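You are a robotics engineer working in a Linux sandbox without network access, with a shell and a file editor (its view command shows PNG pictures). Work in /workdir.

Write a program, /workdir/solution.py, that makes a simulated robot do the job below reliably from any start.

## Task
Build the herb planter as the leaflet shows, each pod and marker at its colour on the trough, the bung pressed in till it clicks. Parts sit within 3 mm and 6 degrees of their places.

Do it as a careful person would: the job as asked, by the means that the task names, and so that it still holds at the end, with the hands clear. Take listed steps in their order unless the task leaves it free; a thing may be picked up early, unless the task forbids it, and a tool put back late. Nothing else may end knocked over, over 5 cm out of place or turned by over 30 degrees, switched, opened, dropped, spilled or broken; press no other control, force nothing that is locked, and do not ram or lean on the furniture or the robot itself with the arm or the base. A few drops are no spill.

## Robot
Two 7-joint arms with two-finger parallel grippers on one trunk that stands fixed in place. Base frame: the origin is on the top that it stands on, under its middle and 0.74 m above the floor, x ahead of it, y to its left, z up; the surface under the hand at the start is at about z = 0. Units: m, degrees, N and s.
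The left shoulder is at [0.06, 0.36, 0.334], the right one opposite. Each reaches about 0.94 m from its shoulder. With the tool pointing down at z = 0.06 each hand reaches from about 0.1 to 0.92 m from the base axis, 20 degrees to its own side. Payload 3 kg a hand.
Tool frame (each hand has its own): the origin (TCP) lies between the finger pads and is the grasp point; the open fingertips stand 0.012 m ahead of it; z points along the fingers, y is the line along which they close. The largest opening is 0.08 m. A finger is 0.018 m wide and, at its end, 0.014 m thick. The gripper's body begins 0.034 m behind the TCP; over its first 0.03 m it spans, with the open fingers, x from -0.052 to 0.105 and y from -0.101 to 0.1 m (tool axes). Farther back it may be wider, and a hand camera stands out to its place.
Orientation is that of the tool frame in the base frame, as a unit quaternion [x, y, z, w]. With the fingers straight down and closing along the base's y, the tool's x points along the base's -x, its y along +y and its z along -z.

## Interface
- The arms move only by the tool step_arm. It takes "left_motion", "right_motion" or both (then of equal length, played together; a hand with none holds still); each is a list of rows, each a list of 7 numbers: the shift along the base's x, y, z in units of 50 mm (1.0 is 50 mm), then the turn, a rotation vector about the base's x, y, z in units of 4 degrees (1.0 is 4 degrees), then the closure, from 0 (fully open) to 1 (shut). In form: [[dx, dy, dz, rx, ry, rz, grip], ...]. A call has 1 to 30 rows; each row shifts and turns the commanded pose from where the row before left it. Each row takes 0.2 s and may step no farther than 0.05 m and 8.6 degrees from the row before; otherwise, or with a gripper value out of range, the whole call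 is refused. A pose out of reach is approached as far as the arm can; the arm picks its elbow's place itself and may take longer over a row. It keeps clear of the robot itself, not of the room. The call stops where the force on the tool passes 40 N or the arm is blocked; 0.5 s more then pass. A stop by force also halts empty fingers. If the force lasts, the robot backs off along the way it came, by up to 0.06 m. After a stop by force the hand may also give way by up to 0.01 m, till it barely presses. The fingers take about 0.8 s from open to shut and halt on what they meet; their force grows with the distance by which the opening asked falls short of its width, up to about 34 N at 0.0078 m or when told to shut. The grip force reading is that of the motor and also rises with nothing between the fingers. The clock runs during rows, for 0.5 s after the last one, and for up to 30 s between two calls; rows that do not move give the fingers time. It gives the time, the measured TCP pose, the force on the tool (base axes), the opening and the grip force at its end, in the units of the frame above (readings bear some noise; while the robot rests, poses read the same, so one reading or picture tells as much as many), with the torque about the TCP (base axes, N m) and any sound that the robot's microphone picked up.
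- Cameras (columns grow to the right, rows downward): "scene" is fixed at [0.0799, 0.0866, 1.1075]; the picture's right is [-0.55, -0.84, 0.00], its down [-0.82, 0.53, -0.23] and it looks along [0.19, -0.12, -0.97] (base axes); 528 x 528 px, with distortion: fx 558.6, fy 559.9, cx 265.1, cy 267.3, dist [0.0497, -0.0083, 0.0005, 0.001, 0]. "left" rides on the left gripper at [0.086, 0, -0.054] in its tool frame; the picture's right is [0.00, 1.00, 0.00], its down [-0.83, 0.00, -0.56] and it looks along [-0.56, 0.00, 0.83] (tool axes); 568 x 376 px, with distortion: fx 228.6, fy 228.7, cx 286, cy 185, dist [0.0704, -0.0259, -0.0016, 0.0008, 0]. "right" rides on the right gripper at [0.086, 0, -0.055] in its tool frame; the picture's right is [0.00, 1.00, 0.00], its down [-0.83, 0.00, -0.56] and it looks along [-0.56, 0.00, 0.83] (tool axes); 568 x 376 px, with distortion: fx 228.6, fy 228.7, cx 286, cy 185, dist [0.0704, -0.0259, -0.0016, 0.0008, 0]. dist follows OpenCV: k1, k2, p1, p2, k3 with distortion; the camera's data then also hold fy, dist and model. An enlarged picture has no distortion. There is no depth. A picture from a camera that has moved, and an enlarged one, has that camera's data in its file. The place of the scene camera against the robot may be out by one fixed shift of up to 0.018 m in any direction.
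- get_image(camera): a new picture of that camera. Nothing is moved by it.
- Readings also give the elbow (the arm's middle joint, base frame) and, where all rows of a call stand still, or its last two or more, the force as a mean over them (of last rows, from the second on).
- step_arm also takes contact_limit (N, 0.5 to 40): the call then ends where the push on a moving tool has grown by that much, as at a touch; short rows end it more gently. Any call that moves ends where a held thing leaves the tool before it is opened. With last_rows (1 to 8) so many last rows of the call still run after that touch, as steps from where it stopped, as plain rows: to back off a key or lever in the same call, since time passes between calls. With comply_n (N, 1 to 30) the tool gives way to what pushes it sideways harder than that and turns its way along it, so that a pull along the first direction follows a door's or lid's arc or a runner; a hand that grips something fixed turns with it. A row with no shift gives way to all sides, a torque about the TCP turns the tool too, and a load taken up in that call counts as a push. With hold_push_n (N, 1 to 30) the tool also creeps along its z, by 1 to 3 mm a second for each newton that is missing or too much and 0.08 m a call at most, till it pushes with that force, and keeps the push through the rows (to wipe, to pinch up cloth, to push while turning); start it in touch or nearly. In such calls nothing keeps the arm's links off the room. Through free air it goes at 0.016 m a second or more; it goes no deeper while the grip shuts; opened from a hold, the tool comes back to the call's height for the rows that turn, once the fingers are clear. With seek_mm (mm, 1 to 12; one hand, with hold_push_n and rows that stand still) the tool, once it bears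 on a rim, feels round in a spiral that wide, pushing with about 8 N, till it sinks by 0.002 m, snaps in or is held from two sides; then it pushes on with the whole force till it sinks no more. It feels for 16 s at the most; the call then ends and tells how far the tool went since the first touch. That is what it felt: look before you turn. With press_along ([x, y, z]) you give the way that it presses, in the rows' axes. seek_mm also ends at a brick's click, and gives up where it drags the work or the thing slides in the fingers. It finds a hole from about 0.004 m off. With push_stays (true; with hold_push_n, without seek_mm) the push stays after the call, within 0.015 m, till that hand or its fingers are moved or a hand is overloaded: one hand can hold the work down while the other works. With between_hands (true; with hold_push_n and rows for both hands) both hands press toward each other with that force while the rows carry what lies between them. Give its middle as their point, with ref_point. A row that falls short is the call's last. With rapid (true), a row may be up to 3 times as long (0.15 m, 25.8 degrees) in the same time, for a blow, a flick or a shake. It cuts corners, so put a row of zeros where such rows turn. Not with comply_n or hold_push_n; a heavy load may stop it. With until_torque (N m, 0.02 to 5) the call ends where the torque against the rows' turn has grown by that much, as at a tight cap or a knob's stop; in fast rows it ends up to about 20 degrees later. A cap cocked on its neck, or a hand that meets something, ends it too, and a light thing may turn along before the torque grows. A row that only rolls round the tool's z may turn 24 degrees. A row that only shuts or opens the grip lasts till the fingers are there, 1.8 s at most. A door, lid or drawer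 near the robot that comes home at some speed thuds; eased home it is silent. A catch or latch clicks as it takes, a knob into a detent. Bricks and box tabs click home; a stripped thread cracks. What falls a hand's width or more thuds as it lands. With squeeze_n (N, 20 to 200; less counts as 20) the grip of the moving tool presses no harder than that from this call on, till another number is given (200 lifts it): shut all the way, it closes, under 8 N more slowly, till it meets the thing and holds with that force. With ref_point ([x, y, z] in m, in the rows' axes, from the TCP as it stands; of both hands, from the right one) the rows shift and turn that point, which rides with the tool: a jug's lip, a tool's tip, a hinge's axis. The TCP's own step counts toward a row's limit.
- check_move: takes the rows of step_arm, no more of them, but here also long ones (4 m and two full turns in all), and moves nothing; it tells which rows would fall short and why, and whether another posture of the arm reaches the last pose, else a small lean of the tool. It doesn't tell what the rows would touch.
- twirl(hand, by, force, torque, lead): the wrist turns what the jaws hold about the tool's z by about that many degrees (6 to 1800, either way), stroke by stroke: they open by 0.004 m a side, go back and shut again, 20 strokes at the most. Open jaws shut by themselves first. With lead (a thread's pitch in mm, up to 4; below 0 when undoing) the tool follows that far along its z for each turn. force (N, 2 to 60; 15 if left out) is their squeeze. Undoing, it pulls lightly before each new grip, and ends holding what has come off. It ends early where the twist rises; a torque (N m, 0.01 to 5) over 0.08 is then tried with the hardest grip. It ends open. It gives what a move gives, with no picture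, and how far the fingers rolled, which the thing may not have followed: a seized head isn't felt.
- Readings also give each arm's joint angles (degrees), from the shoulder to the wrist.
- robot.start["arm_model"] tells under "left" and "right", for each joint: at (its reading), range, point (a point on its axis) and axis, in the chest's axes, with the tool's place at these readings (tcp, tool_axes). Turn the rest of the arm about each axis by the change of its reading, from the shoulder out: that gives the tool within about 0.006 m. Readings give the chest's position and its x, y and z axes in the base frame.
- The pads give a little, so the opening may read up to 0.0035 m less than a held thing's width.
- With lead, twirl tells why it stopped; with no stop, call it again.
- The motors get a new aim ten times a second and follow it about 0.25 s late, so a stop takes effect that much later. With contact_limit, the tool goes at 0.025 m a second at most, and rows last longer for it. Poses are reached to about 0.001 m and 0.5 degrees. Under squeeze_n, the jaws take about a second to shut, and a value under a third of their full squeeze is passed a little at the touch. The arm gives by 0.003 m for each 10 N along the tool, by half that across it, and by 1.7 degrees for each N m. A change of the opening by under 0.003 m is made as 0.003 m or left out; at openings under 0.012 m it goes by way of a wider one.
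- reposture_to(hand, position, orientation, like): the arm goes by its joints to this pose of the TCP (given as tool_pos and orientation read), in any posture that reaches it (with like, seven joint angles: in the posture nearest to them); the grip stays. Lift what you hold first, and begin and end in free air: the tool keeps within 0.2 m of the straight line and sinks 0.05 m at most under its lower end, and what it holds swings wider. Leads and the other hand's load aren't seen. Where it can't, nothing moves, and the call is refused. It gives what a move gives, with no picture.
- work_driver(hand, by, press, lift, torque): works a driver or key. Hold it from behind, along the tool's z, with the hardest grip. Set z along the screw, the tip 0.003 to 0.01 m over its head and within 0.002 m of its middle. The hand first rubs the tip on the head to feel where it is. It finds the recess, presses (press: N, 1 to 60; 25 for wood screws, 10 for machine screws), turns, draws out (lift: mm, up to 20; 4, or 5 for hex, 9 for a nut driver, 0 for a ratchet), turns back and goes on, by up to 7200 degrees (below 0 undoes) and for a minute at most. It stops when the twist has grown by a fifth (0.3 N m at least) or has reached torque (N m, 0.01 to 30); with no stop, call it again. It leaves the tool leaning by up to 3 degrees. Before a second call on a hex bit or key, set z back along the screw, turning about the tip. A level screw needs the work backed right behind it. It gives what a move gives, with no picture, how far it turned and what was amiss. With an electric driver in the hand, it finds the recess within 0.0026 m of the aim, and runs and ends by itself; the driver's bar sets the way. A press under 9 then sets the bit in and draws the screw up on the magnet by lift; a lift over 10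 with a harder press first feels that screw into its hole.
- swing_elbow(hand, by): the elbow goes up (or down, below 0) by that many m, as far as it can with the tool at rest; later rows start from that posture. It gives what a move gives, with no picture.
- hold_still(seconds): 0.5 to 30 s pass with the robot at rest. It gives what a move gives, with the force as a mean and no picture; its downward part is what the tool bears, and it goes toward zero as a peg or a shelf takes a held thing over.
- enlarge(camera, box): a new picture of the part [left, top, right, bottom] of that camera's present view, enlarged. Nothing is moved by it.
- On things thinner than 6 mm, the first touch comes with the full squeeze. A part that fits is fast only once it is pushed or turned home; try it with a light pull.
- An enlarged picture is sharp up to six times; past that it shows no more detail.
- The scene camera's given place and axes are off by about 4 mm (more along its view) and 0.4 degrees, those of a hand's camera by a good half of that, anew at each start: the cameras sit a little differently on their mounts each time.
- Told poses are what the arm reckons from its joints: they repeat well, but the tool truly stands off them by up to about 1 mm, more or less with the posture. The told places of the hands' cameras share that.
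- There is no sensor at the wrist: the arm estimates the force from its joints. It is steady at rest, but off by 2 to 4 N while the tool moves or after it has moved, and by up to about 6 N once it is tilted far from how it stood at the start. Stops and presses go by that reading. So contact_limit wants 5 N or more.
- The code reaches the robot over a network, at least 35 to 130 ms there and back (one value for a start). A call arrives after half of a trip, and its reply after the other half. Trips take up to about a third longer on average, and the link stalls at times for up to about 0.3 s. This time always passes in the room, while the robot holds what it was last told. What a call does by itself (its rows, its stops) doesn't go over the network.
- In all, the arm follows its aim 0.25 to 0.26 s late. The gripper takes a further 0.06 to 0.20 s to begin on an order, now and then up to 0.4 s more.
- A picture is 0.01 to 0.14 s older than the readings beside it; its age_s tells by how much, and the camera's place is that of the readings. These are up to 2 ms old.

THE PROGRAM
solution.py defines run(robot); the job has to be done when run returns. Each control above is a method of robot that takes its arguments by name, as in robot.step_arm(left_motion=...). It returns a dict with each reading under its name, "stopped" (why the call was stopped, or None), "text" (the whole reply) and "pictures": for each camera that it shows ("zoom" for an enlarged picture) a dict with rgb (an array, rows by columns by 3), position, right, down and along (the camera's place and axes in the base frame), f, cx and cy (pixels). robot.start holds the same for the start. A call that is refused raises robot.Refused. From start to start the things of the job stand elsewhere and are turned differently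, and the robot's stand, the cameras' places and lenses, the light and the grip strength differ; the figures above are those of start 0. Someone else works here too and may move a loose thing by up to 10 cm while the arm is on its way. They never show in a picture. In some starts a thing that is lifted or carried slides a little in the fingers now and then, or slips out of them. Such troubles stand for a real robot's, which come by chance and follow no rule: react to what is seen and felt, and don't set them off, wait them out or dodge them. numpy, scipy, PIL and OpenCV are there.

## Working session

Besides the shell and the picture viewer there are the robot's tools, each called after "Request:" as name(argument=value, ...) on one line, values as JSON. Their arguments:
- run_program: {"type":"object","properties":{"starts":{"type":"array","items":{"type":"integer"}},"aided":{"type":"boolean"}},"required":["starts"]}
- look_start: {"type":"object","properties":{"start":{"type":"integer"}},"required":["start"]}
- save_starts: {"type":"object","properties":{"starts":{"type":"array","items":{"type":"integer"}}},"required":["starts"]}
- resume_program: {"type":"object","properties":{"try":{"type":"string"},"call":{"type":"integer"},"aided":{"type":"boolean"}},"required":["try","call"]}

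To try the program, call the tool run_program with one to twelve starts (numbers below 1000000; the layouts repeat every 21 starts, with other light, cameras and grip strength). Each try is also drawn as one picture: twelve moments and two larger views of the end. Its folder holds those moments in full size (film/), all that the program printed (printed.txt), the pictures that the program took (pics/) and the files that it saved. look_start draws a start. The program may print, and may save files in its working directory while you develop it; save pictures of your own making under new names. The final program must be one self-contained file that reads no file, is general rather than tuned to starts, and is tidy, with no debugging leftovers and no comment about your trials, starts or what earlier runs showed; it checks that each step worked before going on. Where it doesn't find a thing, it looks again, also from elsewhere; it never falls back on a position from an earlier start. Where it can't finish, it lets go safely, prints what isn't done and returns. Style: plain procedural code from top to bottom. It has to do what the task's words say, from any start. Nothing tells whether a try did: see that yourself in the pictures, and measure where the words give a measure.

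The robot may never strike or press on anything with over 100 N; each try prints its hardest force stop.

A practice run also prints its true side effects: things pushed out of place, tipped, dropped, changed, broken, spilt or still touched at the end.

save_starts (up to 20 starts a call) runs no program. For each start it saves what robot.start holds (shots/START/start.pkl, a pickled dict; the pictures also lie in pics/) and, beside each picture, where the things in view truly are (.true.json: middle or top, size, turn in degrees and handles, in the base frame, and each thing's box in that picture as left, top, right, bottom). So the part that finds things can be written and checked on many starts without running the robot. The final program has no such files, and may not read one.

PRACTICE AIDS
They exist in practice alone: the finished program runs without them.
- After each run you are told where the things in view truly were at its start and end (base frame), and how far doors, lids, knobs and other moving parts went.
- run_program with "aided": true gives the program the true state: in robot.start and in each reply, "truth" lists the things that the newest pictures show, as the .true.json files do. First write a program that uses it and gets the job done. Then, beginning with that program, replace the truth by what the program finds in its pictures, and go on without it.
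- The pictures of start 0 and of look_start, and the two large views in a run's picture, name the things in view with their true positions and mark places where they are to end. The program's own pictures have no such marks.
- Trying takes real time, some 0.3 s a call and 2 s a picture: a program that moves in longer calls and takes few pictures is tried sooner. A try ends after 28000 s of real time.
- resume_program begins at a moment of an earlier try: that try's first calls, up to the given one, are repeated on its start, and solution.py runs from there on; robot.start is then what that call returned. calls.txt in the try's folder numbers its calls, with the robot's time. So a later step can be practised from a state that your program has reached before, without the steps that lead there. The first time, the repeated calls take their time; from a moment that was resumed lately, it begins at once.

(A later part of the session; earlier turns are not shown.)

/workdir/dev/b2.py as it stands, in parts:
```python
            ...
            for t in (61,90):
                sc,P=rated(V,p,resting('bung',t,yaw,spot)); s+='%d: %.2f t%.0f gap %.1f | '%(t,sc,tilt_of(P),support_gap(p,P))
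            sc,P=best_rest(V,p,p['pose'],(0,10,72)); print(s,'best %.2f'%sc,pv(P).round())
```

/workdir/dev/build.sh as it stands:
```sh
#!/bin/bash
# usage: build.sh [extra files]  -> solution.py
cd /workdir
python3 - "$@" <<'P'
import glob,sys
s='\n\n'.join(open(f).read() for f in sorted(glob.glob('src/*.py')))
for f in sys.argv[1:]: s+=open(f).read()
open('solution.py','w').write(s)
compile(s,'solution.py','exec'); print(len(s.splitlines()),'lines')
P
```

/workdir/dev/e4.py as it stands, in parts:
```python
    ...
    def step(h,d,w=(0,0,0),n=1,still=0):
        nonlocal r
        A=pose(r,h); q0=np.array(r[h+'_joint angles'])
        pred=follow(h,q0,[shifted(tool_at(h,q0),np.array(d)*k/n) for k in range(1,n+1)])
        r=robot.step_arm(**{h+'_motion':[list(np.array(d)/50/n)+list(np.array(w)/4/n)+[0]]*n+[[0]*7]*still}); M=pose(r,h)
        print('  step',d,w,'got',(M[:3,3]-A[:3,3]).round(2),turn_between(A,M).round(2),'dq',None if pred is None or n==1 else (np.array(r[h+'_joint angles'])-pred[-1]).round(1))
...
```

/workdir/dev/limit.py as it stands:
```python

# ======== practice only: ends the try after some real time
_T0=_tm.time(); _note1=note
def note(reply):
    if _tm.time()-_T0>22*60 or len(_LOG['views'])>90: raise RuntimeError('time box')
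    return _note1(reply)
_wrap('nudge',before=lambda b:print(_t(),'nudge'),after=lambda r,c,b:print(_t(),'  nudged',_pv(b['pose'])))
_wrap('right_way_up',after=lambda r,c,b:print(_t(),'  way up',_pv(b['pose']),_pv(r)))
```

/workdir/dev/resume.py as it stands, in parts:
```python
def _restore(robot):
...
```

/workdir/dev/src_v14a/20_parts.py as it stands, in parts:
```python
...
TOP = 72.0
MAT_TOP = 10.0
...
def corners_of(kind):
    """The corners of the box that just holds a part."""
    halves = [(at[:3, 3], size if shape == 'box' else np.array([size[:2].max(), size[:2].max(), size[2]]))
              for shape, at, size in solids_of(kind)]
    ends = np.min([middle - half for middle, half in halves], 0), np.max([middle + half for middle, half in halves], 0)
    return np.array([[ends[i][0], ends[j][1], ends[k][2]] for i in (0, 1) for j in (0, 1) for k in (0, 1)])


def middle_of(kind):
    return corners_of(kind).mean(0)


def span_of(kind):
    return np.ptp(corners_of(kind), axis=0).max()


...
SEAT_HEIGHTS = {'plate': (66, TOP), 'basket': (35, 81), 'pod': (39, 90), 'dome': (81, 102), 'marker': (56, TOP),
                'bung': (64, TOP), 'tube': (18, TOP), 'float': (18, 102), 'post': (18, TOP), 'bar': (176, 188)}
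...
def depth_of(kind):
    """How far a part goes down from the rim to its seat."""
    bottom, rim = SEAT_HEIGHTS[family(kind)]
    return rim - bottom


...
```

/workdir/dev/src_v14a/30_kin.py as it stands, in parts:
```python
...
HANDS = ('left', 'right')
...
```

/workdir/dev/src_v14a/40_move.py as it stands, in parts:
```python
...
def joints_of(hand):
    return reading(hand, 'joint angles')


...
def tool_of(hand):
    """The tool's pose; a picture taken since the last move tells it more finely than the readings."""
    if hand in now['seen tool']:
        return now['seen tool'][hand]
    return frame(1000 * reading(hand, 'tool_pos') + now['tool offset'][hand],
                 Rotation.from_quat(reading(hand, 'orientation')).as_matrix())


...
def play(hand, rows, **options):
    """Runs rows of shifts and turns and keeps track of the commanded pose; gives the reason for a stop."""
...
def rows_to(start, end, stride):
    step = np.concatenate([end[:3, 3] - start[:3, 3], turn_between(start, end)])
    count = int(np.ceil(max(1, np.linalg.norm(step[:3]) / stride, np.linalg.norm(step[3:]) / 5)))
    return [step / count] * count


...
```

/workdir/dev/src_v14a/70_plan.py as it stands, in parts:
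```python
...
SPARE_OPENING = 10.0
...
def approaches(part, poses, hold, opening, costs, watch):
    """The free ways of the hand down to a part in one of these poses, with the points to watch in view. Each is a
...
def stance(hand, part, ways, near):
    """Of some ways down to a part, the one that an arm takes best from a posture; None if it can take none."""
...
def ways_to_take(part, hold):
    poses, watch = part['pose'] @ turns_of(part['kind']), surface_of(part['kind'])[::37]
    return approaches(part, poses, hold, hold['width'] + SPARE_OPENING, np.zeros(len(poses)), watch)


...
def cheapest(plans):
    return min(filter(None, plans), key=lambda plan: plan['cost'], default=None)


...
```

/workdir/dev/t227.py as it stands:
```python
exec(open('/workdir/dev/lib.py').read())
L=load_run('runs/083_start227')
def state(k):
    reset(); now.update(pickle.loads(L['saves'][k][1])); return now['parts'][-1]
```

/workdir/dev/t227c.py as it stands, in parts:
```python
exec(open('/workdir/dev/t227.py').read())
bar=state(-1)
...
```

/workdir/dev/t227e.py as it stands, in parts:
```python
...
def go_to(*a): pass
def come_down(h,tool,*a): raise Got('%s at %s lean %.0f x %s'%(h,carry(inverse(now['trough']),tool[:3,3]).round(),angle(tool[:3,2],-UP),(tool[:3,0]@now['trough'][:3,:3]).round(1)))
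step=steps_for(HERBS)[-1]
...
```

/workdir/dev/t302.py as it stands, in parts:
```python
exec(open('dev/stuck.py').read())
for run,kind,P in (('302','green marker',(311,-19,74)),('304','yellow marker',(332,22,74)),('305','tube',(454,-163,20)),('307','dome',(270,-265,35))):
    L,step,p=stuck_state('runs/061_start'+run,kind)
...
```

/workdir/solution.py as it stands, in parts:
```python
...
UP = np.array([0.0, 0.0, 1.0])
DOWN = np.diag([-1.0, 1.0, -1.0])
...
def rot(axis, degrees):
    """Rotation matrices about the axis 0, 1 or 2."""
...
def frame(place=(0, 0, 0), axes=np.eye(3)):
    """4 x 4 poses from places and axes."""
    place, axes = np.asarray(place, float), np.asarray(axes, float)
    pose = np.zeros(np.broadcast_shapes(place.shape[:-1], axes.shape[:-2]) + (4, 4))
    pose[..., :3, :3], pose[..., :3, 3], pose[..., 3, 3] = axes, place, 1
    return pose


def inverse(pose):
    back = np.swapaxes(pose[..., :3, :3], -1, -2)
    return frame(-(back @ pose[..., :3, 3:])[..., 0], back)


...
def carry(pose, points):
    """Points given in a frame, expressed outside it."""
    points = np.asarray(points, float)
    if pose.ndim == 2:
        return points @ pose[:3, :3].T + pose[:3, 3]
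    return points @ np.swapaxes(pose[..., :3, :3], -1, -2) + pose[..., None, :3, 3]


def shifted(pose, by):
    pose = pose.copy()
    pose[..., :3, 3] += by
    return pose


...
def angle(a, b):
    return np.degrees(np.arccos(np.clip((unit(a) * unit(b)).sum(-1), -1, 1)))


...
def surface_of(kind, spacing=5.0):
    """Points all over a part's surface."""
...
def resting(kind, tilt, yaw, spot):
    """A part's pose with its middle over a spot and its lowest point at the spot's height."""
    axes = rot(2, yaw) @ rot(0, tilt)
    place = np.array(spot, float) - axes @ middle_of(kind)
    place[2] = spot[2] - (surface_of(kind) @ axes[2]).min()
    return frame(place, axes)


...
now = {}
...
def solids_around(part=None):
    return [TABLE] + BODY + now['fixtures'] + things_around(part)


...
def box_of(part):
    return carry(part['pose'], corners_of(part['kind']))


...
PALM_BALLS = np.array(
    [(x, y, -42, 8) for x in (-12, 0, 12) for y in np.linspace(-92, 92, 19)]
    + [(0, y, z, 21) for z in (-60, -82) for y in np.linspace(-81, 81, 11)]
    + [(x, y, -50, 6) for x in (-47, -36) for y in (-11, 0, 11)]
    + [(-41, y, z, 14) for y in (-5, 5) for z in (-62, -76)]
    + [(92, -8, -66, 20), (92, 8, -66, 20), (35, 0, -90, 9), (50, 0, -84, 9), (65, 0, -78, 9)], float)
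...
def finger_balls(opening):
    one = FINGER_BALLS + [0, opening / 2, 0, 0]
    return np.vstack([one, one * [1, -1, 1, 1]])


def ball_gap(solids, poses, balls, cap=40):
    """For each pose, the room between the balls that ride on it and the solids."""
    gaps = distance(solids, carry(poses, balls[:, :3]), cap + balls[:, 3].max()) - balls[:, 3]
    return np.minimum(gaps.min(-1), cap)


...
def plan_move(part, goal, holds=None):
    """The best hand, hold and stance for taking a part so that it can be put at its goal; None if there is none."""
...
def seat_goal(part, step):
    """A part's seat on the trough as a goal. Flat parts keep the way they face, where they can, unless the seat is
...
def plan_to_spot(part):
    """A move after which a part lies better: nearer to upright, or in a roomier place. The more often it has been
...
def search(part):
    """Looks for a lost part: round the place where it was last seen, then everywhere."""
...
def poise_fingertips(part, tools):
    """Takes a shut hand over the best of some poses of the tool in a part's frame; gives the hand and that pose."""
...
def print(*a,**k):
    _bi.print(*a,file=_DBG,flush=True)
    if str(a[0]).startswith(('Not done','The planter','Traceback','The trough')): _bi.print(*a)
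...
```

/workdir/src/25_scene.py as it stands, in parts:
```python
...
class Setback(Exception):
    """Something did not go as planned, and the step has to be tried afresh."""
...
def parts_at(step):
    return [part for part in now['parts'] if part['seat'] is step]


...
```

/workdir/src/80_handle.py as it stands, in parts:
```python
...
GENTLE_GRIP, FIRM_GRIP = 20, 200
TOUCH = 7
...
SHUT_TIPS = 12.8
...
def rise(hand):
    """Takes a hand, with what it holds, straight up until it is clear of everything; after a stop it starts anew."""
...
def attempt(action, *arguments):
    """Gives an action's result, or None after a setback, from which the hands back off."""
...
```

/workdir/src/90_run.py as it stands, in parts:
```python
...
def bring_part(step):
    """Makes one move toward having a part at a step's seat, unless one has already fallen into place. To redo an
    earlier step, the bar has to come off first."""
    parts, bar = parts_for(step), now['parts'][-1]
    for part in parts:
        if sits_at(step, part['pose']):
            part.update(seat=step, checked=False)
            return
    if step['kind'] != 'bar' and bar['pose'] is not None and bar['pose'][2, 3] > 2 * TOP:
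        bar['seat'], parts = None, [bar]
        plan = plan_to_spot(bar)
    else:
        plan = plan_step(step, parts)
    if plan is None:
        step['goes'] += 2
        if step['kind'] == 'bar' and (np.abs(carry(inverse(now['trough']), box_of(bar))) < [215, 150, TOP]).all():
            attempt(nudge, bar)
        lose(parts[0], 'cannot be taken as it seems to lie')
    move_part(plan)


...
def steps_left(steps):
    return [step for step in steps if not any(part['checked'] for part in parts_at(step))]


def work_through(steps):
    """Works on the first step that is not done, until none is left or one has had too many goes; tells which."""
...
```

View /workdir/runs/088_start227/film.png

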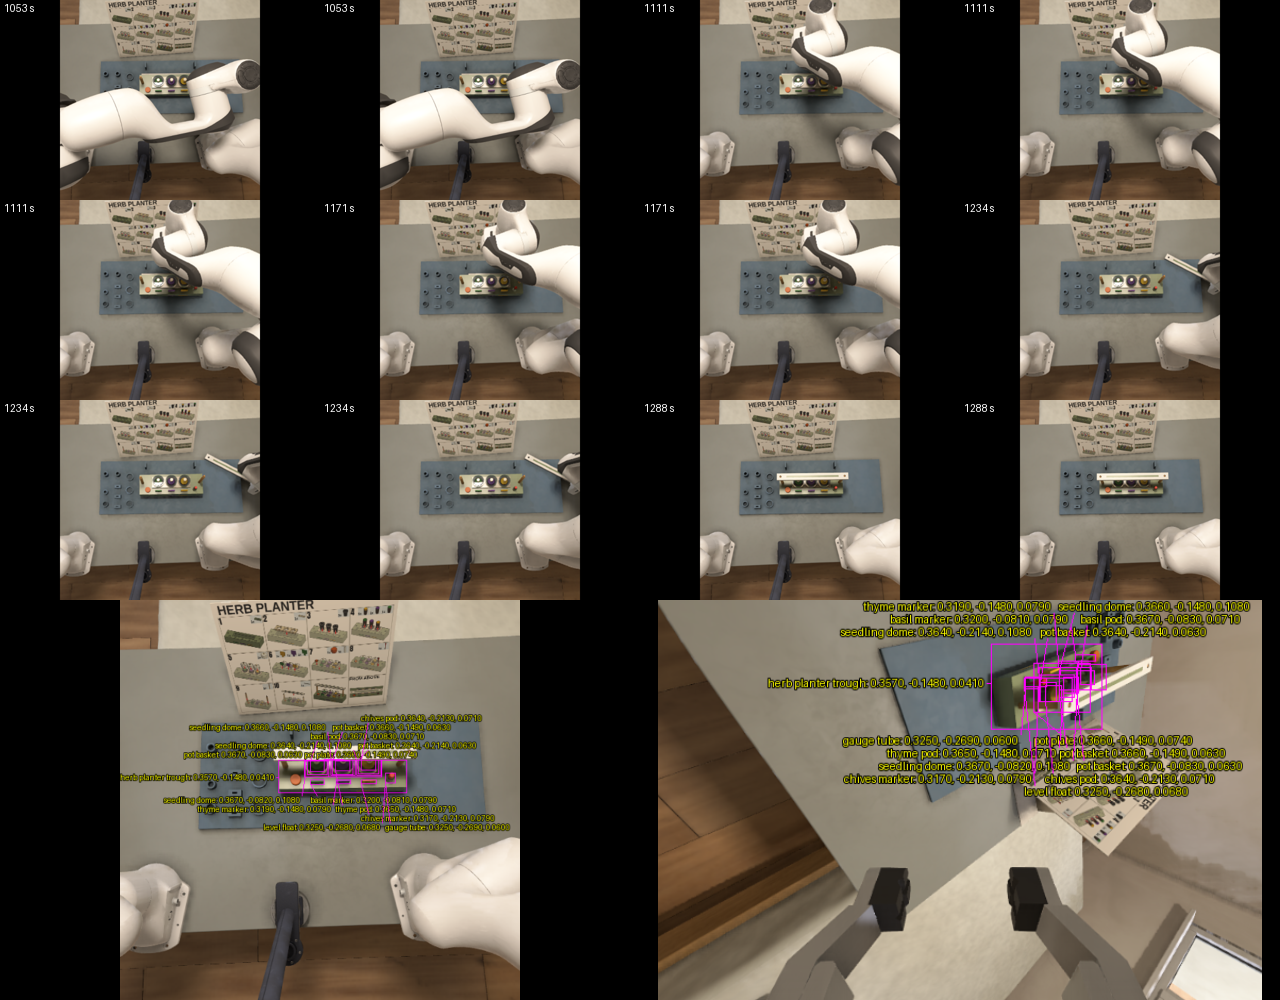

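```bash
cd /workdir && diff -ru dev/src_v13 src; dev/build.sh; python3 dev/lint.py
```

```text
diff -ru dev/src_v13/00_head.py src/00_head.py
--- dev/src_v13/00_head.py	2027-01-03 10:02:37.708444212 +0000
+++ src/00_head.py	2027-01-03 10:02:37.733972181 +0000
@@ -1,6 +1,6 @@
 """Builds the herb planter with two arms. Lengths are in mm and angles in degrees throughout."""
 from functools import lru_cache
-from itertools import islice
+from itertools import islice, product
 
 import cv2
 import numpy as np
diff -ru dev/src_v13/20_parts.py src/20_parts.py
--- dev/src_v13/20_parts.py	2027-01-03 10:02:37.709067662 +0000
+++ src/20_parts.py	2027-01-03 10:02:37.734780790 +0000
@@ -92,7 +92,8 @@
 
 
 def nearest_rest(kind, tilt):
-    return min(RESTS[family(kind)], key=lambda rest: abs(rest - tilt))
+    """The tilt to which a part settles from another. The bar stays on its narrow edge only from close by."""
+    return min(RESTS[family(kind)], key=lambda rest: abs(rest - tilt) * (3 if (kind, rest) == ('bar', 90) else 1))
 
 
 def depth_of(kind):
diff -ru dev/src_v13/25_scene.py src/25_scene.py
--- dev/src_v13/25_scene.py	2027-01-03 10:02:37.709264332 +0000
+++ src/25_scene.py	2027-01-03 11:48:09.741655583 +0000
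@@ -62,6 +62,11 @@
     return carry(part['pose'], corners_of(part['kind']))
 
 
+def has_toppled(part):
+    """Whether a part is the bar, on its edge or upside down."""
+    return part['kind'] == 'bar' and tilt_of(part['pose']) > 45
+
+
 def lose(part, why):
     part.update({'last pose': part['pose'], 'pose': None, 'seat': None, 'searches': 0})
     raise Setback('the %s %s' % (part['kind'], why))
diff -ru dev/src_v13/55_colour.py src/55_colour.py
--- dev/src_v13/55_colour.py	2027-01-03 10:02:37.709034172 +0000
+++ src/55_colour.py	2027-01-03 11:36:02.015047639 +0000
@@ -18,6 +18,9 @@
 TROUGH_TINT = np.array([-0.025, -0.27])
 WARMER = np.array([0.045, -0.03])
 
+# By how much, at the least, log(blue / green) is lower on the bar's lamp strip than on its white.
+LAMP_YELLOW = 0.1
+
 # The way in which each herb's label differs from the mean of the three, in log(red / green) and log(blue / green).
 LABEL_TINTS = np.array([(-0.92, -0.4), (0.34, 0.94), (0.34, -0.94)])
 
diff -ru dev/src_v13/65_find.py src/65_find.py
--- dev/src_v13/65_find.py	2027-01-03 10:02:37.710005972 +0000
+++ src/65_find.py	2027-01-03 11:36:55.962265114 +0000
@@ -175,7 +175,8 @@
     rests = [resting(kind, tilt, yaw, spot) for tilt in RESTS[family(kind)] + [22]
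              for yaw in ([0] if is_round(kind) and tilt % 180 == 0 else range(0, 360, 45))]
     best = best_of([rated(views, part, rest) for rest in rests + [pose]])
-    return best_of([best, rated(views, part, best[1])])
+    slides = range(-42, 43, 14) if kind == 'bar' else [0]
+    return best_of([best] + [rated(views, part, best[1] @ frame([slide, 0, 0])) for slide in slides])
 
 
 def credible(views, part, score, pose):
@@ -188,11 +189,21 @@
                for other, middle in now['ruled out'])
 
 
+def falls_of(part):
+    """For the bar, whose white tells little on a pale table: poses under and beside where it was last seen."""
+    last = part['last pose']
+    if part['kind'] != 'bar' or last is None:
+        return []
+    under = frame([*last[:2, 3], MAT_TOP], rot(2, heading(last[:3, 0])))
+    return [under @ resting('bar', tilt, 0, [0, side, 0]) for tilt in (0, 90) for side in range(-96, 97, 12)]
+
+
 def locate(views, parts, floors):
     """Looks in some views for lost parts of one kind, and notes the poses of those that it finds."""
     kind, parts = parts[0]['kind'], list(parts)
     count = 2 + 4 * len(parts) + len(now['ruled out'])
-    tried = [rated(views, parts[0], guess) for _, _, guess in guesses(views, kind, floors, count)]
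+    poses = [guess for _, _, guess in guesses(views, kind, floors, count)] + falls_of(parts[0])
+    tried = [rated(views, parts[0], pose) for pose in poses]
     homes = [now['mat'] @ frame(place) for place in HOLDER_PLACES.get(family(kind), [])]
     for home in homes + [seat_pose(part['bound for']) for part in parts if part['bound for']]:
         score, pose = rated(views, parts[0], home, [[1, 1, 0.5, 0.3, 0.3, 0.5]])
diff -ru dev/src_v13/70_plan.py src/70_plan.py
--- dev/src_v13/70_plan.py	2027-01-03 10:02:37.709870682 +0000
+++ src/70_plan.py	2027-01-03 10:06:22.732449480 +0000
@@ -52,6 +52,17 @@
     return holds
 
 
+def fallen_bar_holds():
+    """More holds for the bar, flat or on its edge: in its middle or, with the hand leaning outward, at its ends."""
+    holds = []
+    for end, roll, spin in product((0, 180), (0, 90, -90), (0, 180)):
+        side = frame(middle_of('bar'), rot(2, end) @ rot(0, roll))
+        for along, lean in [(0, 0), *product((140, 150, 158), (15, 30, 45, 58))]:
+            tool = side @ frame([along, 0, 11 if roll else 2], rot(1, lean) @ rot(2, spin) @ DOWN) @ frame(-8 * UP)
+            holds.append({'tool': tool, 'width': 13 if roll else 32, 'leeway': 0, 'cost': 5 + along / 9})
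+    return holds
+
+
 def tight_holds(part, grip):
     """For a round part that stands too near to something for the usual holds: the roomiest of many random ones."""
     kind, solids, chance = part['kind'], solids_around(part), np.random.default_rng(3)
@@ -229,9 +240,9 @@
 
 
 def spot_goal(part, tilt):
-    """Free spots as a goal, with a part resting there at a tilt or, if it is squat, so near it that it settles."""
+    """Free spots as a goal, with a part resting there at a tilt or so near it that it settles."""
     kind, poses, costs = part['kind'], [], []
-    offs = [0] if span_of(kind) > 70 else [0, -10, 10, 24] if tilt else [0, 10]
+    offs = [0, 64] if kind == 'bar' else [0] if span_of(kind) > 70 else [0, -10, 10, 24] if tilt else [0, 10]
     options = []
     for spot in free_spots(part, 4):
         yaws = [yaw for yaw in range(0, 360, 30)
@@ -264,7 +275,8 @@
     shifted, the less another move is worth that leaves its tilt as it is."""
     kind, tilt_now = part['kind'], tilt_of(part['pose'])
     goals = [(tilt, goal) for tilt in RESTS[family(kind)] if tilt < tilt_now + 12 for goal in resting_goals(part, tilt)]
-    plans = [(tilt, plan_move(part, goal)) for tilt, goal in goals]
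+    holds = holds_of(kind) + (fallen_bar_holds() if kind == 'bar' else [])
+    plans = [(tilt, plan_move(part, goal, holds)) for tilt, goal in goals]
     for grip in TIGHT_GRIPS.get(kind, GRIPS[family(kind)]) if is_round(kind) else []:
         if not any(plan for _, plan in plans):
             plans = [(tilt, plan_move(part, goal, tight_holds(part, grip))) for tilt, goal in goals[-1:]]
diff -ru dev/src_v13/75_survey.py src/75_survey.py
--- dev/src_v13/75_survey.py	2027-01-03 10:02:37.709582242 +0000
+++ src/75_survey.py	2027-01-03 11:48:09.742163013 +0000
@@ -78,15 +78,36 @@
     return HANDS if spot[1] > now['mat'][1, 3] else HANDS[::-1]
 
 
-def examine(part):
-    """Looks closely at a part that has been seen from afar; if it is not there after all, that place is ruled out."""
+def right_way_up(bar):
+    """The pose of the toppled bar after a look from both sides: its underside is the face that is yellower along the
+    lamp strip than at the ends."""
+    middle, yaw = box_of(bar).mean(0), heading(bar['pose'][:3, 0])
+    views = [view for side in (-90, 90) for view in views_from(hands_for(middle)[0], middle, yaw + side, 28, 280)]
+    over, votes = bar['pose'] @ frame(2 * middle_of('bar'), rot(1, 180)), 0
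+    lines = np.stack(np.broadcast_arrays(np.arange(-160.0, 161, 4), np.array([[-6.5], [6.5]]), 0), -1)
+    for view, (sign, face) in product(views, ((1, bar['pose']), (-1, over))):
+        eye, points = camera_of(view)[:3, 3], carry(face, lines)
+        colours, shown = samples_at(view, points)
+        shown &= angle(points - eye, face[:3, 2]) < 80
+        shown &= ~hidden(solids_around(bar), eye, points.reshape(-1, 3)).reshape(shown.shape)
+        strip, ends = colours[shown & (np.abs(lines[..., 0]) < 110)], colours[shown & (np.abs(lines[..., 0]) > 130)]
+        if len(strip) > 60 and len(ends) > 10:
+            votes += sign * (tint_of(np.median(ends, 0))[1] - tint_of(np.median(strip, 0))[1] - LAMP_YELLOW)
+    return over if votes < 0 else bar['pose']
+
+
+def examine(part, far_views):
+    """Looks closely at a part that has been seen from afar; if it is not there after all, that place is ruled out.
+    The bar is too long to be seen from any nearer, so the far views count as well."""
     middle = box_of(part).mean(0)
-    views = list(islice(views_round(part, hands_for(middle)), 2))
+    views = list(islice(views_round(part, hands_for(middle)), 2)) + (far_views if part['kind'] == 'bar' else [])
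     if not views:
         return True
     score, pose = grounded(views, part, *best_rest(views, part, part['pose'], (0, MAT_TOP) + LEDGES))
     if credible(views, part, score, pose):
         part['pose'] = levelled(part['kind'], pose)
+        if has_toppled(part):
+            part['pose'] = right_way_up(part)
         return True
     now['ruled out'].append((part['kind'], middle))
     part['pose'] = None
@@ -98,7 +119,7 @@
     for _ in range(3):
         lost = lost_parts()
         locate_lost(views, floors)
-        if all([examine(part) for part in lost if part['pose'] is not None]):
+        if all([examine(part, views) for part in lost if part['pose'] is not None]):
             return
 
 
diff -ru dev/src_v13/80_handle.py src/80_handle.py
--- dev/src_v13/80_handle.py	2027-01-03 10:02:37.709731312 +0000
+++ src/80_handle.py	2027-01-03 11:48:09.741116933 +0000
@@ -69,7 +69,7 @@
             score, pose = square
     if shown > whole / 3:
         score = min(score, fit(views[-1:], kind, pose, [[0.5] * 6], hiders, slack=0.5)[0])
-    if score < 0.8 * LIKELY:
+    if score < 0.8 * LIKELY or (kind == 'bar' and angle(pose[:3, 2], part['pose'][:3, 2]) > 45):
         now['missed'][views[-1]['hand']].append(views[-1]['tool'])
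         lose(part, 'is not where it was')
     part['pose'] = levelled(kind, pose)
@@ -240,12 +240,15 @@
 
 
 def let_go(hand):
-    """Eases off before opening, or the hand would spring down onto what lies under the fingertips."""
+    """Eases off before opening, or the hand would spring down onto what lies under the fingertips. Fingers that have
+    tipped the bar are drawn out along it, or the lower one would set it up again."""
     part = now['held'][hand]
     spring = np.clip((tool_of(hand) - aim_of(hand))[2, 3], 0, 3)
     play(hand, [[0, 0, spring + 0.3, 0, 0, 0]])
     set_jaws(hand, part['width'] + SPARE_OPENING)
     now['held'][hand] = None
+    if has_toppled(part):
+        play(hand, [np.append(4 * part['pose'][:3, 1] * np.sign(part['pose'][2, 1]), np.zeros(3))] * 7)
     rise(hand)
     part['pose'] = levelled(part['kind'], settled(part))
 
@@ -318,18 +321,40 @@
     return 'snap' in now['heard'] or 'click' in now['heard']
 
 
-def press_home(part, push):
-    """Presses the bung with the shut fingertips until it clicks or, unheard, stands no higher than when it is home."""
-    head = corners_of('bung')[-1, 2] + SHUT_TIPS
-    ways = ways_to_take(part, {'tool': frame([0, 0, head + depth_of('bung') + 2], DOWN), 'width': -SPARE_OPENING})
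+def poise_fingertips(part, tools):
+    """Takes a shut hand over the best of some poses of the tool in a part's frame; gives the hand and that pose."""
+    ways = [way for tool in tools for way in ways_to_take(part, {'tool': tool, 'width': -SPARE_OPENING})]
     stances = {hand: stance(hand, part, ways, joints_of(hand)) for hand in HANDS}
     chosen = cheapest(dict(option, hand=hand) for hand, option in stances.items() if option)
     if chosen is None:
-        raise Setback('the bung cannot be reached')
-    hand, home = chosen['hand'], np.append(chosen['tool'][:2, 3], SEAT_HEIGHTS['bung'][0] + head)
-    set_jaws(hand, 0, squeeze_n=GENTLE_GRIP)
-    go_to(hand, chosen['joints'])
-    come_down(hand, chosen['tool'], UP, 3)
+        raise Setback('the fingertips cannot get at the %s' % part['kind'])
+    set_jaws(chosen['hand'], 0, squeeze_n=GENTLE_GRIP)
+    go_to(chosen['hand'], chosen['joints'])
+    return chosen['hand'], chosen['tool']
+
+
+def nudge(bar):
+    """Pushes the fallen bar lengthwise toward the mat's bare end, so that it sticks out from beside the trough."""
+    ahead = bar['pose'][:3, 0] * np.sign(bar['pose'][:3, 0] @ now['mat'][:3, 0])
+    top = frame([*box_of(bar).mean(0)[:2], box_of(bar)[:, 2].max()], rot(2, heading(ahead)))
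+    tools = np.array([top @ frame([-186, side, -6], rot(0, roll) @ rot(2, spin) @ DOWN) @ frame(-10 * UP)
+                      for side, roll, spin in product((-8, 0, 8), range(-40, 41, 10), (90, 270))])
+    stroke = 45 * top[:3, 0]
+    free = ball_gap(solids_around(bar), shifted(tools, stroke), np.vstack([PALM_BALLS, finger_balls(0)])) > 3
+    hand, tool = poise_fingertips(bar, inverse(bar['pose']) @ tools[free])
+    come_down(hand, tool, UP, 0)
+    play(hand, rows_to(tool, shifted(tool, stroke), 3) + [np.zeros(6)], contact_limit=TOUCH + 2)
+    bar['pose'] = shifted(bar['pose'], (tool_of(hand) - tool)[:3, 3] - 7 * top[:3, 0])
+    play(hand, [np.append(-stroke / 15, np.zeros(3))] * 2)
+    rise(hand)
+
+
+def press_home(part, push):
+    """Presses the bung with the shut fingertips until it clicks or, unheard, stands no higher than when it is home."""
+    head = corners_of('bung')[-1, 2] + SHUT_TIPS
+    hand, tool = poise_fingertips(part, [frame([0, 0, head + depth_of('bung') + 2], DOWN)])
+    home = np.append(tool[:2, 3], SEAT_HEIGHTS['bung'][0] + head)
+    come_down(hand, tool, UP, 3)
     sink(hand, home)
     play(hand, [[0, 0, -1, 0, 0, 0]] * 26, contact_limit=push)
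     left = tool_of(hand)[2, 3] - home[2]
diff -ru dev/src_v13/90_run.py src/90_run.py
--- dev/src_v13/90_run.py	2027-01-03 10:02:37.709433332 +0000
+++ src/90_run.py	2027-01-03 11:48:09.742608943 +0000
@@ -58,6 +58,9 @@
     else:
         plan = plan_step(step, parts)
     if plan is None:
+        step['goes'] += 2
+        if step['kind'] == 'bar' and (np.abs(carry(inverse(now['trough']), box_of(bar))) < [215, 150, TOP]).all():
+            attempt(nudge, bar)
         lose(parts[0], 'cannot be taken as it seems to lie')
     move_part(plan)
 
@@ -82,7 +85,7 @@
     """Works on the first step that is not done, until none is left or one has had too many goes; tells which."""
     while steps_left(steps):
         step = steps_left(steps)[0]
-        if step['goes'] == MOST_GOES:
+        if step['goes'] >= MOST_GOES:
             return False
         step['goes'] += 1
         attempt(try_step, step)
2542 lines
unused function run
['s pose with its middle over a spot and its lowest point at the spot', 'joint angles', 'orientation', 'left the tool', 'has slipped out of the fingers', 'measured', 'down', 'along', 'position', 'zoom', 'tinge', 'cholesky', 's pose together with how each hand', 'same', 's pose in the part', 'the trough is nowhere to be seen', 'is not where it was', 'the trough was not where it had been', 's place for the plate', 'the plate has caught on the rim', 'has been set down as it was held', 'snap', 'click', 'the bung has not clicked home', 'does not show at its seat', 'cannot be taken as it seems to lie', 'does not go home']
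over120 0 over130 0 (120, 2143)
```

```bash
cd /workdir && export OMP_NUM_THREADS=1 OPENBLAS_NUM_THREADS=1 && rm -rf dev/src_v14b && cp -r src dev/src_v14b && cp solution.py dev/final_v14b.py && python3 - <<'P'
import glob,re
import numpy as np
v=[]
for f in sorted(glob.glob('runs/0[4-8]*/debug.txt')):
    L=open(f).read().splitlines()
    for i,l in enumerate(L):
        if '== bar' in l and re.search(r' 49\. ',l):
            v+=[float(re.search(r'refit ([\d.]+)',x).group(1)) for x in L[i+1:i+4] if 'refit' in x]; break
print(len(v),np.sort(v)[:10])
P
cat > dev/tn.py <<'P'
exec(open('/workdir/dev/t227.py').read())
class Got(Exception): pass
def set_jaws(*a,**k): pass
def go_to(*a): pass
def come_down(h,tool,*a): raise Got('%s at %s lean %.0f'%(h,carry(inverse(now['trough']),tool[:3,3]).round(),angle(tool[:3,2],-UP)))
def nudge(part):
    ahead = now['trough'] @ frame(axes=rot(2, 180 * (carry(inverse(now['trough']), box_of(part).mean(0))[0] < -50)))
    cloud = carry(inverse(ahead) @ part['pose'], surface_of(part['kind']))
    rear = cloud[cloud[:, 0] < cloud[:, 0].min() + 5]
    touch = np.array([rear[:, 0].min(), rear[:, 1].mean(), max(rear[:, 2].mean(), rear[:, 2].max() - 6)])
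    tools = np.array([ahead @ frame(touch + [-21, side, 0], rot(0, roll) @ rot(2, spin) @ DOWN) @ frame(-10 * UP)
                      for side, roll, spin in product((-8, -4, 0, 4, 8), range(-50, 51, 10), (90, 270))])
    stroke = 45 * ahead[:3, 0]
    g=ball_gap(solids_around(part), shifted(tools, stroke), np.vstack([PALM_BALLS, finger_balls(0)]))
    print('gap %.1f'%g.max(),end=' ')
    hand, tool = poise_fingertips(part, inverse(part['pose']) @ tools[g>1])
    come_down(hand, tool, UP, 0)
for kind,tilt,yaw,half in (('post',90,90,7.3),('tube',90,90,10),('float',90,90,7),('plate',90,0,8),('green marker',90,0,23),('bung',90,90,14),('green pod',84,90,18)):
    k=[s[0]['kind'] for s in L['saves']].index(kind); state(k); step=L['saves'][k][0]
    part=next(p for p in now['parts'] if p['kind']==kind and p['seat'] is None)
    for u,sv in ((0,-1),(0,1),(-75,-1)):
        part['pose']=now['trough']@resting(kind,tilt,yaw,[u,sv*(52.8+half),10]); t=time.time()
        r=plan_move(part,seat_goal(part,step)) or plan_to_spot(part)
        print(kind,u,sv,'plan',bool(r),end=' | ')
        try: r or nudge(part)
        except (Got,Setback) as e: print(e,end='')
        print(' %.0fs'%(time.time()-t),flush=True)
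P
timeout 240 python3 dev/tn.py
```

```text
56 [0.54 0.57 0.57 0.57 0.58 0.58 0.59 0.59 0.59 0.59]
post 0 -1 plan False | gap 3.1 left at [-106.  -73.   28.] lean 35 7s
post 0 1 plan False | gap -2.7 the fingertips cannot get at the post 9s
post -75 -1 plan False | gap 2.1 right at [ 31. -73.  26.] lean 30 7s
tube 0 -1 plan False | gap 9.1 left at [-63. -75.  34.] lean 35 7s
tube 0 1 plan False | gap 0.3 the fingertips cannot get at the tube 8s
tube -75 -1 plan False | gap 9.2 right at [-12. -76.  32.] lean 30 6s
float 0 -1 plan False | gap 3.2 left at [-71. -74.  25.] lean 40 7s
float 0 1 plan False | gap -0.0 the fingertips cannot get at the float 8s
float -75 -1 plan False | gap 2.8 right at [ -4. -73.  26.] lean 30 6s
plate 0 -1 plan False | gap 11.5 right at [-121.  -69.   72.] lean 0 2s
plate 0 1 plan False | gap 10.9 right at [-121.   69.   72.] lean 0 1s
plate -75 -1 plan False | gap 11.5 left at [ 46. -69.  72.] lean 0 2s
green marker 0 -1 plan True |  7s
green marker 0 1 plan False | gap -3.1 the fingertips cannot get at the green marker 6s
green marker -75 -1 plan True |  6s
bung 0 -1 plan False | gap 14.3 left at [-31. -80.  37.] lean 30 13s
bung 0 1 plan False | gap 2.9 right at [-31.  74.  38.] lean 20 13s
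bung -75 -1 plan False | gap 16.9 left at [-44. -80.  40.] lean 30 12s
green pod 0 -1 plan False | gap 17.4 left at [-54. -77.  43.] lean 5 9s
green pod 0 1 plan False | gap 9.6 right at [-54.  78.  40.] lean 20 8s
green pod -75 -1 plan False | gap 21.5 left at [-21. -79.  51.] lean 0 8s
```

```bash
cd /workdir && export OMP_NUM_THREADS=1 OPENBLAS_NUM_THREADS=1 && python3 - <<'P'
def sub(p,old,new):
    s=open(p).read(); assert s.count(old)==1,(p,old); open(p,'w').write(s.replace(old,new))
p='src/80_handle.py'; s=open(p).read()
a=s.index('def poise_fingertips'); b=s.index("    home = np.append(tool[:2, 3], SEAT_HEIGHTS['bung'][0] + head)")
s=s[:a]+'''def poise_fingertips(part, ways):
    """Takes a shut hand to the top of the best of some ways down to a part; gives the hand and its pose at the part."""
    stances = {hand: stance(hand, part, ways, joints_of(hand)) for hand in HANDS}
    chosen = cheapest(dict(option, hand=hand) for hand, option in stances.items() if option)
    if chosen is None:
        raise Setback('the fingertips cannot get at the %s' % part['kind'])
    set_jaws(chosen['hand'], 0, squeeze_n=GENTLE_GRIP)
    go_to(chosen['hand'], chosen['joints'])
    return chosen['hand'], chosen['tool']


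def nudge(part):
    """Pushes a part that lies beside the trough some way along it, toward the end where the mat has the most room for
    the hand; tells whether it has."""
    cloud, stroke = carry(inverse(now['trough']) @ part['pose'], surface_of(part['kind'])), 60 * now['trough'][:3, 0]
    if cloud[:, 2].min() > 2 * MAT_TOP or cloud[:, 0].max() > 215 or not 45 < np.abs(cloud[:, 1]).min() < 100:
        return False
    rear = cloud[cloud[:, 0] < cloud[:, 0].min() + 5]
    behind = np.array([rear[:, 0].min() - 21, rear[:, 1].mean(), max(rear[:, 2].mean(), rear[:, 2].max() - 6)])
    balls, watch, ways = np.vstack([PALM_BALLS, finger_balls(0)]), corners_of(part['kind']), []
    for side, roll, spin in product(range(-8, 9, 4), range(-50, 51, 10), (90, 270)):
        tool = now['trough'] @ frame(behind + [0, side, 0], rot(0, roll) @ rot(2, spin) @ DOWN) @ frame(-10 * UP)
        if ball_gap(solids_around(part), shifted(tool, stroke), balls) > 1.5:
            ways += approaches(part, part['pose'][None], {'tool': inverse(part['pose']) @ tool}, 0, np.zeros(1), watch)
    hand, tool = poise_fingertips(part, ways)
    come_down(hand, tool, UP, 0)
    play(hand, rows_to(tool, shifted(tool, stroke), 3) + [np.zeros(6)], contact_limit=TOUCH + 2)
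    play(hand, [np.append(-stroke / 20, np.zeros(3))] * 2)
    part['pose'] = shifted(part['pose'], (tool_of(hand) - tool)[:3, 3])
    rise(hand)
    return True


def press_home(part, push):
    """Presses the bung with the shut fingertips until it clicks or, unheard, stands no higher than when it is home."""
    head = corners_of('bung')[-1, 2] + SHUT_TIPS
    ways = ways_to_take(part, {'tool': frame([0, 0, head + depth_of('bung') + 2], DOWN), 'width': -SPARE_OPENING})
    hand, tool = poise_fingertips(part, ways)
'''+s[b:]
open(p,'w').write(s)
sub(p,"play(hand, [np.append(4 * part['pose'][:3, 1] * np.sign(part['pose'][2, 1]), np.zeros(3))] * 7)","play(hand, [np.append(4 * part['pose'][2, 1] * part['pose'][:3, 1], np.zeros(3))] * 8)")
sub('src/90_run.py','''        step['goes'] += 2
        if step['kind'] == 'bar' and (np.abs(carry(inverse(now['trough']), box_of(bar))) < [215, 150, TOP]).all():
            attempt(nudge, bar)
''','''        if not attempt(nudge, parts[0]):
            step['goes'] += 2
''')
sub('src/90_run.py','''    earlier step, the bar has to come off first."""''','''    earlier step, the bar has to come off first. A go in which nothing can be moved counts three times."""''')
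s=open('dev/tn.py').read()
a=s.index('def nudge'); b=s.index('for kind,tilt')
s=s[:a]+s[b:].replace("r=plan_move(part,seat_goal(part,step)) or plan_to_spot(part)","r=u>100 and (plan_move(part,seat_goal(part,step)) or plan_to_spot(part))").replace("((0,-1),(0,1),(-75,-1))","((0,-1),(0,1),(216-span_of(kind)/2,-1))")
open('dev/tn.py','w').write(s)
P
timeout 240 python3 dev/tn.py; dev/build.sh dev/tail.py dev/resume.py dev/limit.py
```

```text
post 0 -1 plan False | left at [-106.  -67.   26.] lean 40 0s
post 0 1 plan False | the fingertips cannot get at the post 0s
post 131.0 -1 plan False |  11s
tube 0 -1 plan False | left at [-63. -69.  31.] lean 40 0s
tube 0 1 plan False | the fingertips cannot get at the tube 0s
tube 174.0 -1 plan True |  1s
float 0 -1 plan False | left at [-71. -74.  25.] lean 40 0s
float 0 1 plan False | the fingertips cannot get at the float 0s
float 166.0 -1 plan True |  1s
plate 0 -1 plan False | right at [-121.  -69.   72.] lean 0 0s
plate 0 1 plan False | right at [-121.   69.   72.] lean 0 0s
plate 116.1 -1 plan False |  2s
green marker 0 -1 plan False | the fingertips cannot get at the green marker 0s
green marker 0 1 plan False | the fingertips cannot get at the green marker 0s
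green marker 193.2 -1 plan False | the fingertips cannot get at the green marker 5s
bung 0 -1 plan False | right at [-31. -80.  37.] lean 30 0s
bung 0 1 plan False | right at [-31.  70.  38.] lean 20 0s
bung 202.25 -1 plan True |  1s
green pod 0 -1 plan False | left at [-54. -79.  41.] lean 0 0s
green pod 0 1 plan False | right at [-54.  73.  41.] lean 10 0s
green pod 184.5 -1 plan True |  1s
2666 lines
```

```bash
cd /workdir && export OMP_NUM_THREADS=1 OPENBLAS_NUM_THREADS=1 && sed -i 's/cloud\[:, 0\].max() > 215/cloud[:, 0].max() > 270/' src/80_handle.py && python3 - <<'P'
s=open('dev/tn.py').read()
a=s.index('for kind,tilt'); b=s.index('\n',a)
s=s[:a]+"for kind,tilt,yaw,half in (('post',90,90,7.3),('post',90,-90,7.3)):"+s[b:].replace("((0,-1),(0,1),(216-span_of(kind)/2,-1))","((131,-1),(160,-1),(186,-1))")
exec(s)
P
dev/build.sh dev/tail.py dev/resume.py dev/limit.py
```

```text
post 131 -1 plan False | left at [ 25. -71.  26.] lean 40 11s
post 160 -1 plan True |  2s
post 186 -1 plan True |  2s
post 131 -1 plan True |  6s
post 160 -1 plan True |  5s
post 186 -1 plan True |  6s
2666 lines
```

Request:
resume_program(try="083_start227", call=563)

```text
start 227: the program ran to its end; ended at 1275 s after 119 calls; force stops 0; side effects: none; picture: runs/089_start227/film.png
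truly, at the start (base frame, m): herb planter trough middle [0.358, -0.148, 0.041], turned -91.0 degrees; pot plate middle [0.244, -0.146, 0.018], turned -91.0 degrees; pot basket middle [0.259, -0.381, 0.038], turned -91.0 degrees; seedling dome middle [0.256, -0.51, 0.037], turned 43.0 degrees; basil pod middle [0.389, 0.048, 0.042], turned -10.0 degrees; basil marker middle [0.311, 0.143, 0.034], turned -91.0 degrees; pot basket middle [0.351, -0.383, 0.038], turned -91.0 degrees; seedling dome middle [0.349, -0.478, 0.037], turned -91.0 degrees; thyme pod middle [0.453, 0.069, 0.042], turned 147.0 degrees; thyme marker middle [0.366, 0.141, 0.034], turned -91.0 degrees; pot basket middle [0.443, -0.385, 0.038], turned -91.0 degrees; seedling dome middle [0.512, -0.472, 0.035], turned -25.0 degrees; chives pod middle [0.27, 0.079, 0.042], turned -91.0 degrees; chives marker middle [0.256, 0.144, 0.034], turned -91.0 degrees; gauge tube middle [0.272, 0.209, 0.052], turned -91.0 degrees; level float middle [0.337, 0.207, 0.06], turned -91.0 degrees
truly, at the end (base frame, m): herb planter trough middle [0.357, -0.148, 0.041], turned -91.0 degrees; pot plate middle [0.366, -0.149, 0.074], turned -91.0 degrees; pot basket middle [0.364, -0.214, 0.063], turned -16.0 degrees; seedling dome middle [0.364, -0.214, 0.108], turned 93.0 degrees; basil pod middle [0.367, -0.083, 0.071], turned -6.0 degrees; basil marker middle [0.32, -0.081, 0.079], turned -91.0 degrees; pot basket middle [0.366, -0.149, 0.063], turned -41.0 degrees; seedling dome middle [0.366, -0.148, 0.108], turned -36.0 degrees; thyme pod middle [0.365, -0.148, 0.071], turned 89.0 degrees; thyme marker middle [0.319, -0.148, 0.079], turned -91.0 degrees; pot basket middle [0.367, -0.083, 0.063], turned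 -17.0 degrees; seedling dome middle [0.367, -0.082, 0.108], turned 6.0 degrees; chives pod middle [0.364, -0.213, 0.071], turned -158.0 degrees; chives marker middle [0.317, -0.213, 0.079], turned -91.0 degrees; gauge tube middle [0.325, -0.269, 0.06], turned -14.0 degrees; level float middle [0.325, -0.268, 0.068], turned 152.0 degrees
The planter is built.
```

```bash
cd /workdir; grep -v "trough 0\|confirm" runs/089_start227/debug.txt | cut -c1-170 | head -70
```

```text
[1054   0] search bar [ 455.01 -157.54  178.15]
[1104  10]   way up [ 410.77 -155.72   27.53   96.86   88.26] [ 423.67 -156.12   25.98   83.14  -91.74]
[1104  10]   examine bar [ 424. -156.   26.   85.  -92.] 0.55 -> (array([ 424., -156.,   26.,   83.,  -92.]), '0.45')
[1104  10]   found (array([ 423.67, -156.12,   25.98,   83.14,  -91.74]), '0.45')
[1104  10] == NO PLAN
[1104  10] nudge
[1127  10]   nudged [ 422.2  -210.06   26.23   83.14  -91.74]
Setback: the bar cannot be taken as it seems to lie.
[1127  10] search bar [ 422.2  -210.06   26.23]
[1168  20]   way up [ 411.59 -209.09   26.76   90.59   88.14] [ 424.59 -209.52   26.63   89.41  -91.86]
[1168  20]   examine bar [ 425. -209.   27.   89.  -92.] 0.61 -> (array([ 425., -210.,   27.,   89.,  -92.]), '0.60')
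[1168  20]   found (array([ 424.59, -209.52,   26.63,   89.41,  -91.86]), '0.60')
[1168  20] == bar: right cost 58 lean 15 yaw -92 at [ 425. -210.   27.   89.  -92.] STAGE (1s)
[1174  21]    refit 0.57 (was 0.60) [-0.08 -0.12  0.66] tilt 89.4 free 0.54/89.4
[1180  22]    refit 0.50 (was 0.60) [-0.38 -0.94  0.21] tilt 88.8 free 0.44/89.1
[1191  22]    held 12.7 [ 0.01  0.91 -0.19 -0.04 -0.08 -0.31]
[1193  23]    in hand 0.46 bottom [-3.38  0.17  4.59] top [-3.33  0.17  4.66] turn [ 0.29 -0.75 -0.2 ] SLID
[1200  24]    in hand 0.60 bottom [ 0.01 -0.13  0.08] top [ 0.01 -0.13  0.1 ] turn [0.11 0.02 0.01] 
[1203  24]    sink left -1.4 F [ 2.2  0.  -3. ] off [-0.31 -0.28] at [343.15  84.78  23.88] open 12.7
[1210  24] == bar: right cost 10 lean 0 yaw -120 at [ 430. -491.   11.    0. -120.]  (0s)
[1215  25]    refit 0.55 (was 0.60) [ 9.08 -8.69 -2.09] tilt 0.0 free 0.48/0.5
[1220  26]    refit 0.53 (was 0.60) [ 0.04  0.14 -0.09] tilt 0.0 free 0.49/0.3
[1230  26]    held 31.7 [ 0.78  0.49 -0.13  0.1  -0.01 -0.22]
[1238  28]    in hand 0.29 bottom [-1.11  0.44  0.11] top [-1.09  0.43  0.11] turn [-0.03 -0.12 -0.19] 
[1241  29]    in hand 0.33 bottom [ 0.   -0.01  0.21] top [-0.02 -0.01  0.21] turn [0.03 0.11 0.01] 
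[1245  29]    sink left -1.2 F [ 0.7  1.6 -2. ] off [-0.07  0.03] at [ -0.04   7.93 174.95] open 31.7
[1265  31] LOOK OVER ('dome', 'marker', 'float', 'post') [ 180.2  -148.26  328.43]
The planter is built.
cpu 38
```

```bash
cd /workdir && export OMP_NUM_THREADS=1 OPENBLAS_NUM_THREADS=1 && python3 - <<'P'
s=open('dev/tn.py').read()
a=s.index('for kind,tilt'); b=s.index('\n',a)
s=s[:a]+"for kind,tilt,yaw,half in [('post',90,90,h) for h in (30,50,70,90,110)]+[('tube',90,90,h) for h in (50,70,90)]+[('post',90,70,70),('bar',0,0,50),('bar',0,0,80)]:"+s[b:].replace("((0,-1),(0,1),(216-span_of(kind)/2,-1))","((0,-1),)").replace("u>100 and ","")
exec(s)
P
```

```text
post 0 -1 plan False | left at [-106.  -92.   27.] lean 30 8s
post 0 -1 plan False | right at [-106. -111.   28.] lean 0 7s
post 0 -1 plan False |  6s
post 0 -1 plan True |  8s
post 0 -1 plan True |  4s
tube 0 -1 plan False | left at [ -63. -111.   34.] lean 0 7s
tube 0 -1 plan False |  6s
tube 0 -1 plan True |  5s
post 0 -1 plan True |  8s
bar 0 -1 plan False | left at [-186. -111.   27.] lean 0 2s
bar 0 -1 plan True |  1s
```

```bash
cd /workdir && sed -i 's/not 45 < np.abs(cloud\[:, 1\]).min() < 100/not 45 < np.abs(cloud[:, 1]).min() < 150/' src/80_handle.py && grep -n "min() < 150" src/80_handle.py && cat > dev/probe5.py <<'P'

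def _run(robot):
    steps=_restore(robot); bar=now['parts'][-1]
    bar.update(pose=frame([425.6,-157,26.3],rot(2,-91.67)@rot(0,90)),searches=1)
    part=parts_at(steps[16])[0]; part['seat']=None
    opts=[(y,z) for y in (90,-90) for z in (10,25,40,55,70,85,100)]
    goal={'step':None,'poses':np.array([now['trough']@resting('post',90,y,[20,-88,z])@frame(axes=rot(2,s)) for y,z in opts for s in (90,270)]),'costs':np.repeat([z/3 for y,z in opts],2),'watch':middle_of('post')[None]}
    attempt(move_part,plan_move(part,goal)); part['shifts']=0
    attempt(lose,part,'was dropped on purpose')
    work_through(steps[:18]); print('Not done',[s['kind'] for s in steps_left(steps)])
P
dev/build.sh dev/tail.py dev/resume.py dev/limit.py dev/probe5.py
```

```text
339:    if cloud[:, 2].min() > 2 * MAT_TOP or cloud[:, 0].max() > 270 or not 45 < np.abs(cloud[:, 1]).min() < 150:
2676 lines
```

Request:
resume_program(try="083_start227", call=563)

```text
start 227: the program ran to its end; ended at 1662 s after 241 calls; force stops 0; side effects: none; picture: runs/090_start227/film.png
truly, at the start (base frame, m): herb planter trough middle [0.358, -0.148, 0.041], turned -91.0 degrees; pot plate middle [0.244, -0.146, 0.018], turned -91.0 degrees; pot basket middle [0.259, -0.381, 0.038], turned -91.0 degrees; seedling dome middle [0.256, -0.51, 0.037], turned 43.0 degrees; basil pod middle [0.389, 0.048, 0.042], turned -10.0 degrees; basil marker middle [0.311, 0.143, 0.034], turned -91.0 degrees; pot basket middle [0.351, -0.383, 0.038], turned -91.0 degrees; seedling dome middle [0.349, -0.478, 0.037], turned -91.0 degrees; thyme pod middle [0.453, 0.069, 0.042], turned 147.0 degrees; thyme marker middle [0.366, 0.141, 0.034], turned -91.0 degrees; pot basket middle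 [0.443, -0.385, 0.038], turned -91.0 degrees; seedling dome middle [0.512, -0.472, 0.035], turned -25.0 degrees; chives pod middle [0.27, 0.079, 0.042], turned -91.0 degrees; chives marker middle [0.256, 0.144, 0.034], turned -91.0 degrees; gauge tube middle [0.272, 0.209, 0.052], turned -91.0 degrees; level float middle [0.337, 0.207, 0.06], turned -91.0 degrees
truly, at the end (base frame, m): herb planter trough middle [0.357, -0.148, 0.041], turned -91.0 degrees; pot plate middle [0.366, -0.149, 0.074], turned -91.0 degrees; pot basket middle [0.364, -0.214, 0.063], turned -16.0 degrees; seedling dome middle [0.364, -0.214, 0.108], turned 93.0 degrees; basil pod middle [0.367, -0.083, 0.071], turned -6.0 degrees; basil marker middle [0.32, -0.081, 0.079], turned -91.0 degrees; pot basket middle [0.365, -0.149, 0.063], turned -41.0 degrees; seedling dome middle [0.365, -0.148, 0.108], turned -37.0 degrees; thyme pod middle [0.365, -0.148, 0.071], turned 89.0 degrees; thyme marker middle [0.318, -0.148, 0.079], turned -91.0 degrees; pot basket middle [0.367, -0.083, 0.063], turned -17.0 degrees; seedling dome middle [0.366, -0.082, 0.108], turned 6.0 degrees; chives pod middle [0.364, -0.213, 0.071], turned -158.0 degrees; chives marker middle [0.317, -0.213, 0.079], turned -91.0 degrees; gauge tube middle [0.325, -0.269, 0.06], turned -14.0 degrees; level float middle [0.324, -0.268, 0.068], turned 152.0 degrees
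Not done ['bar']
```

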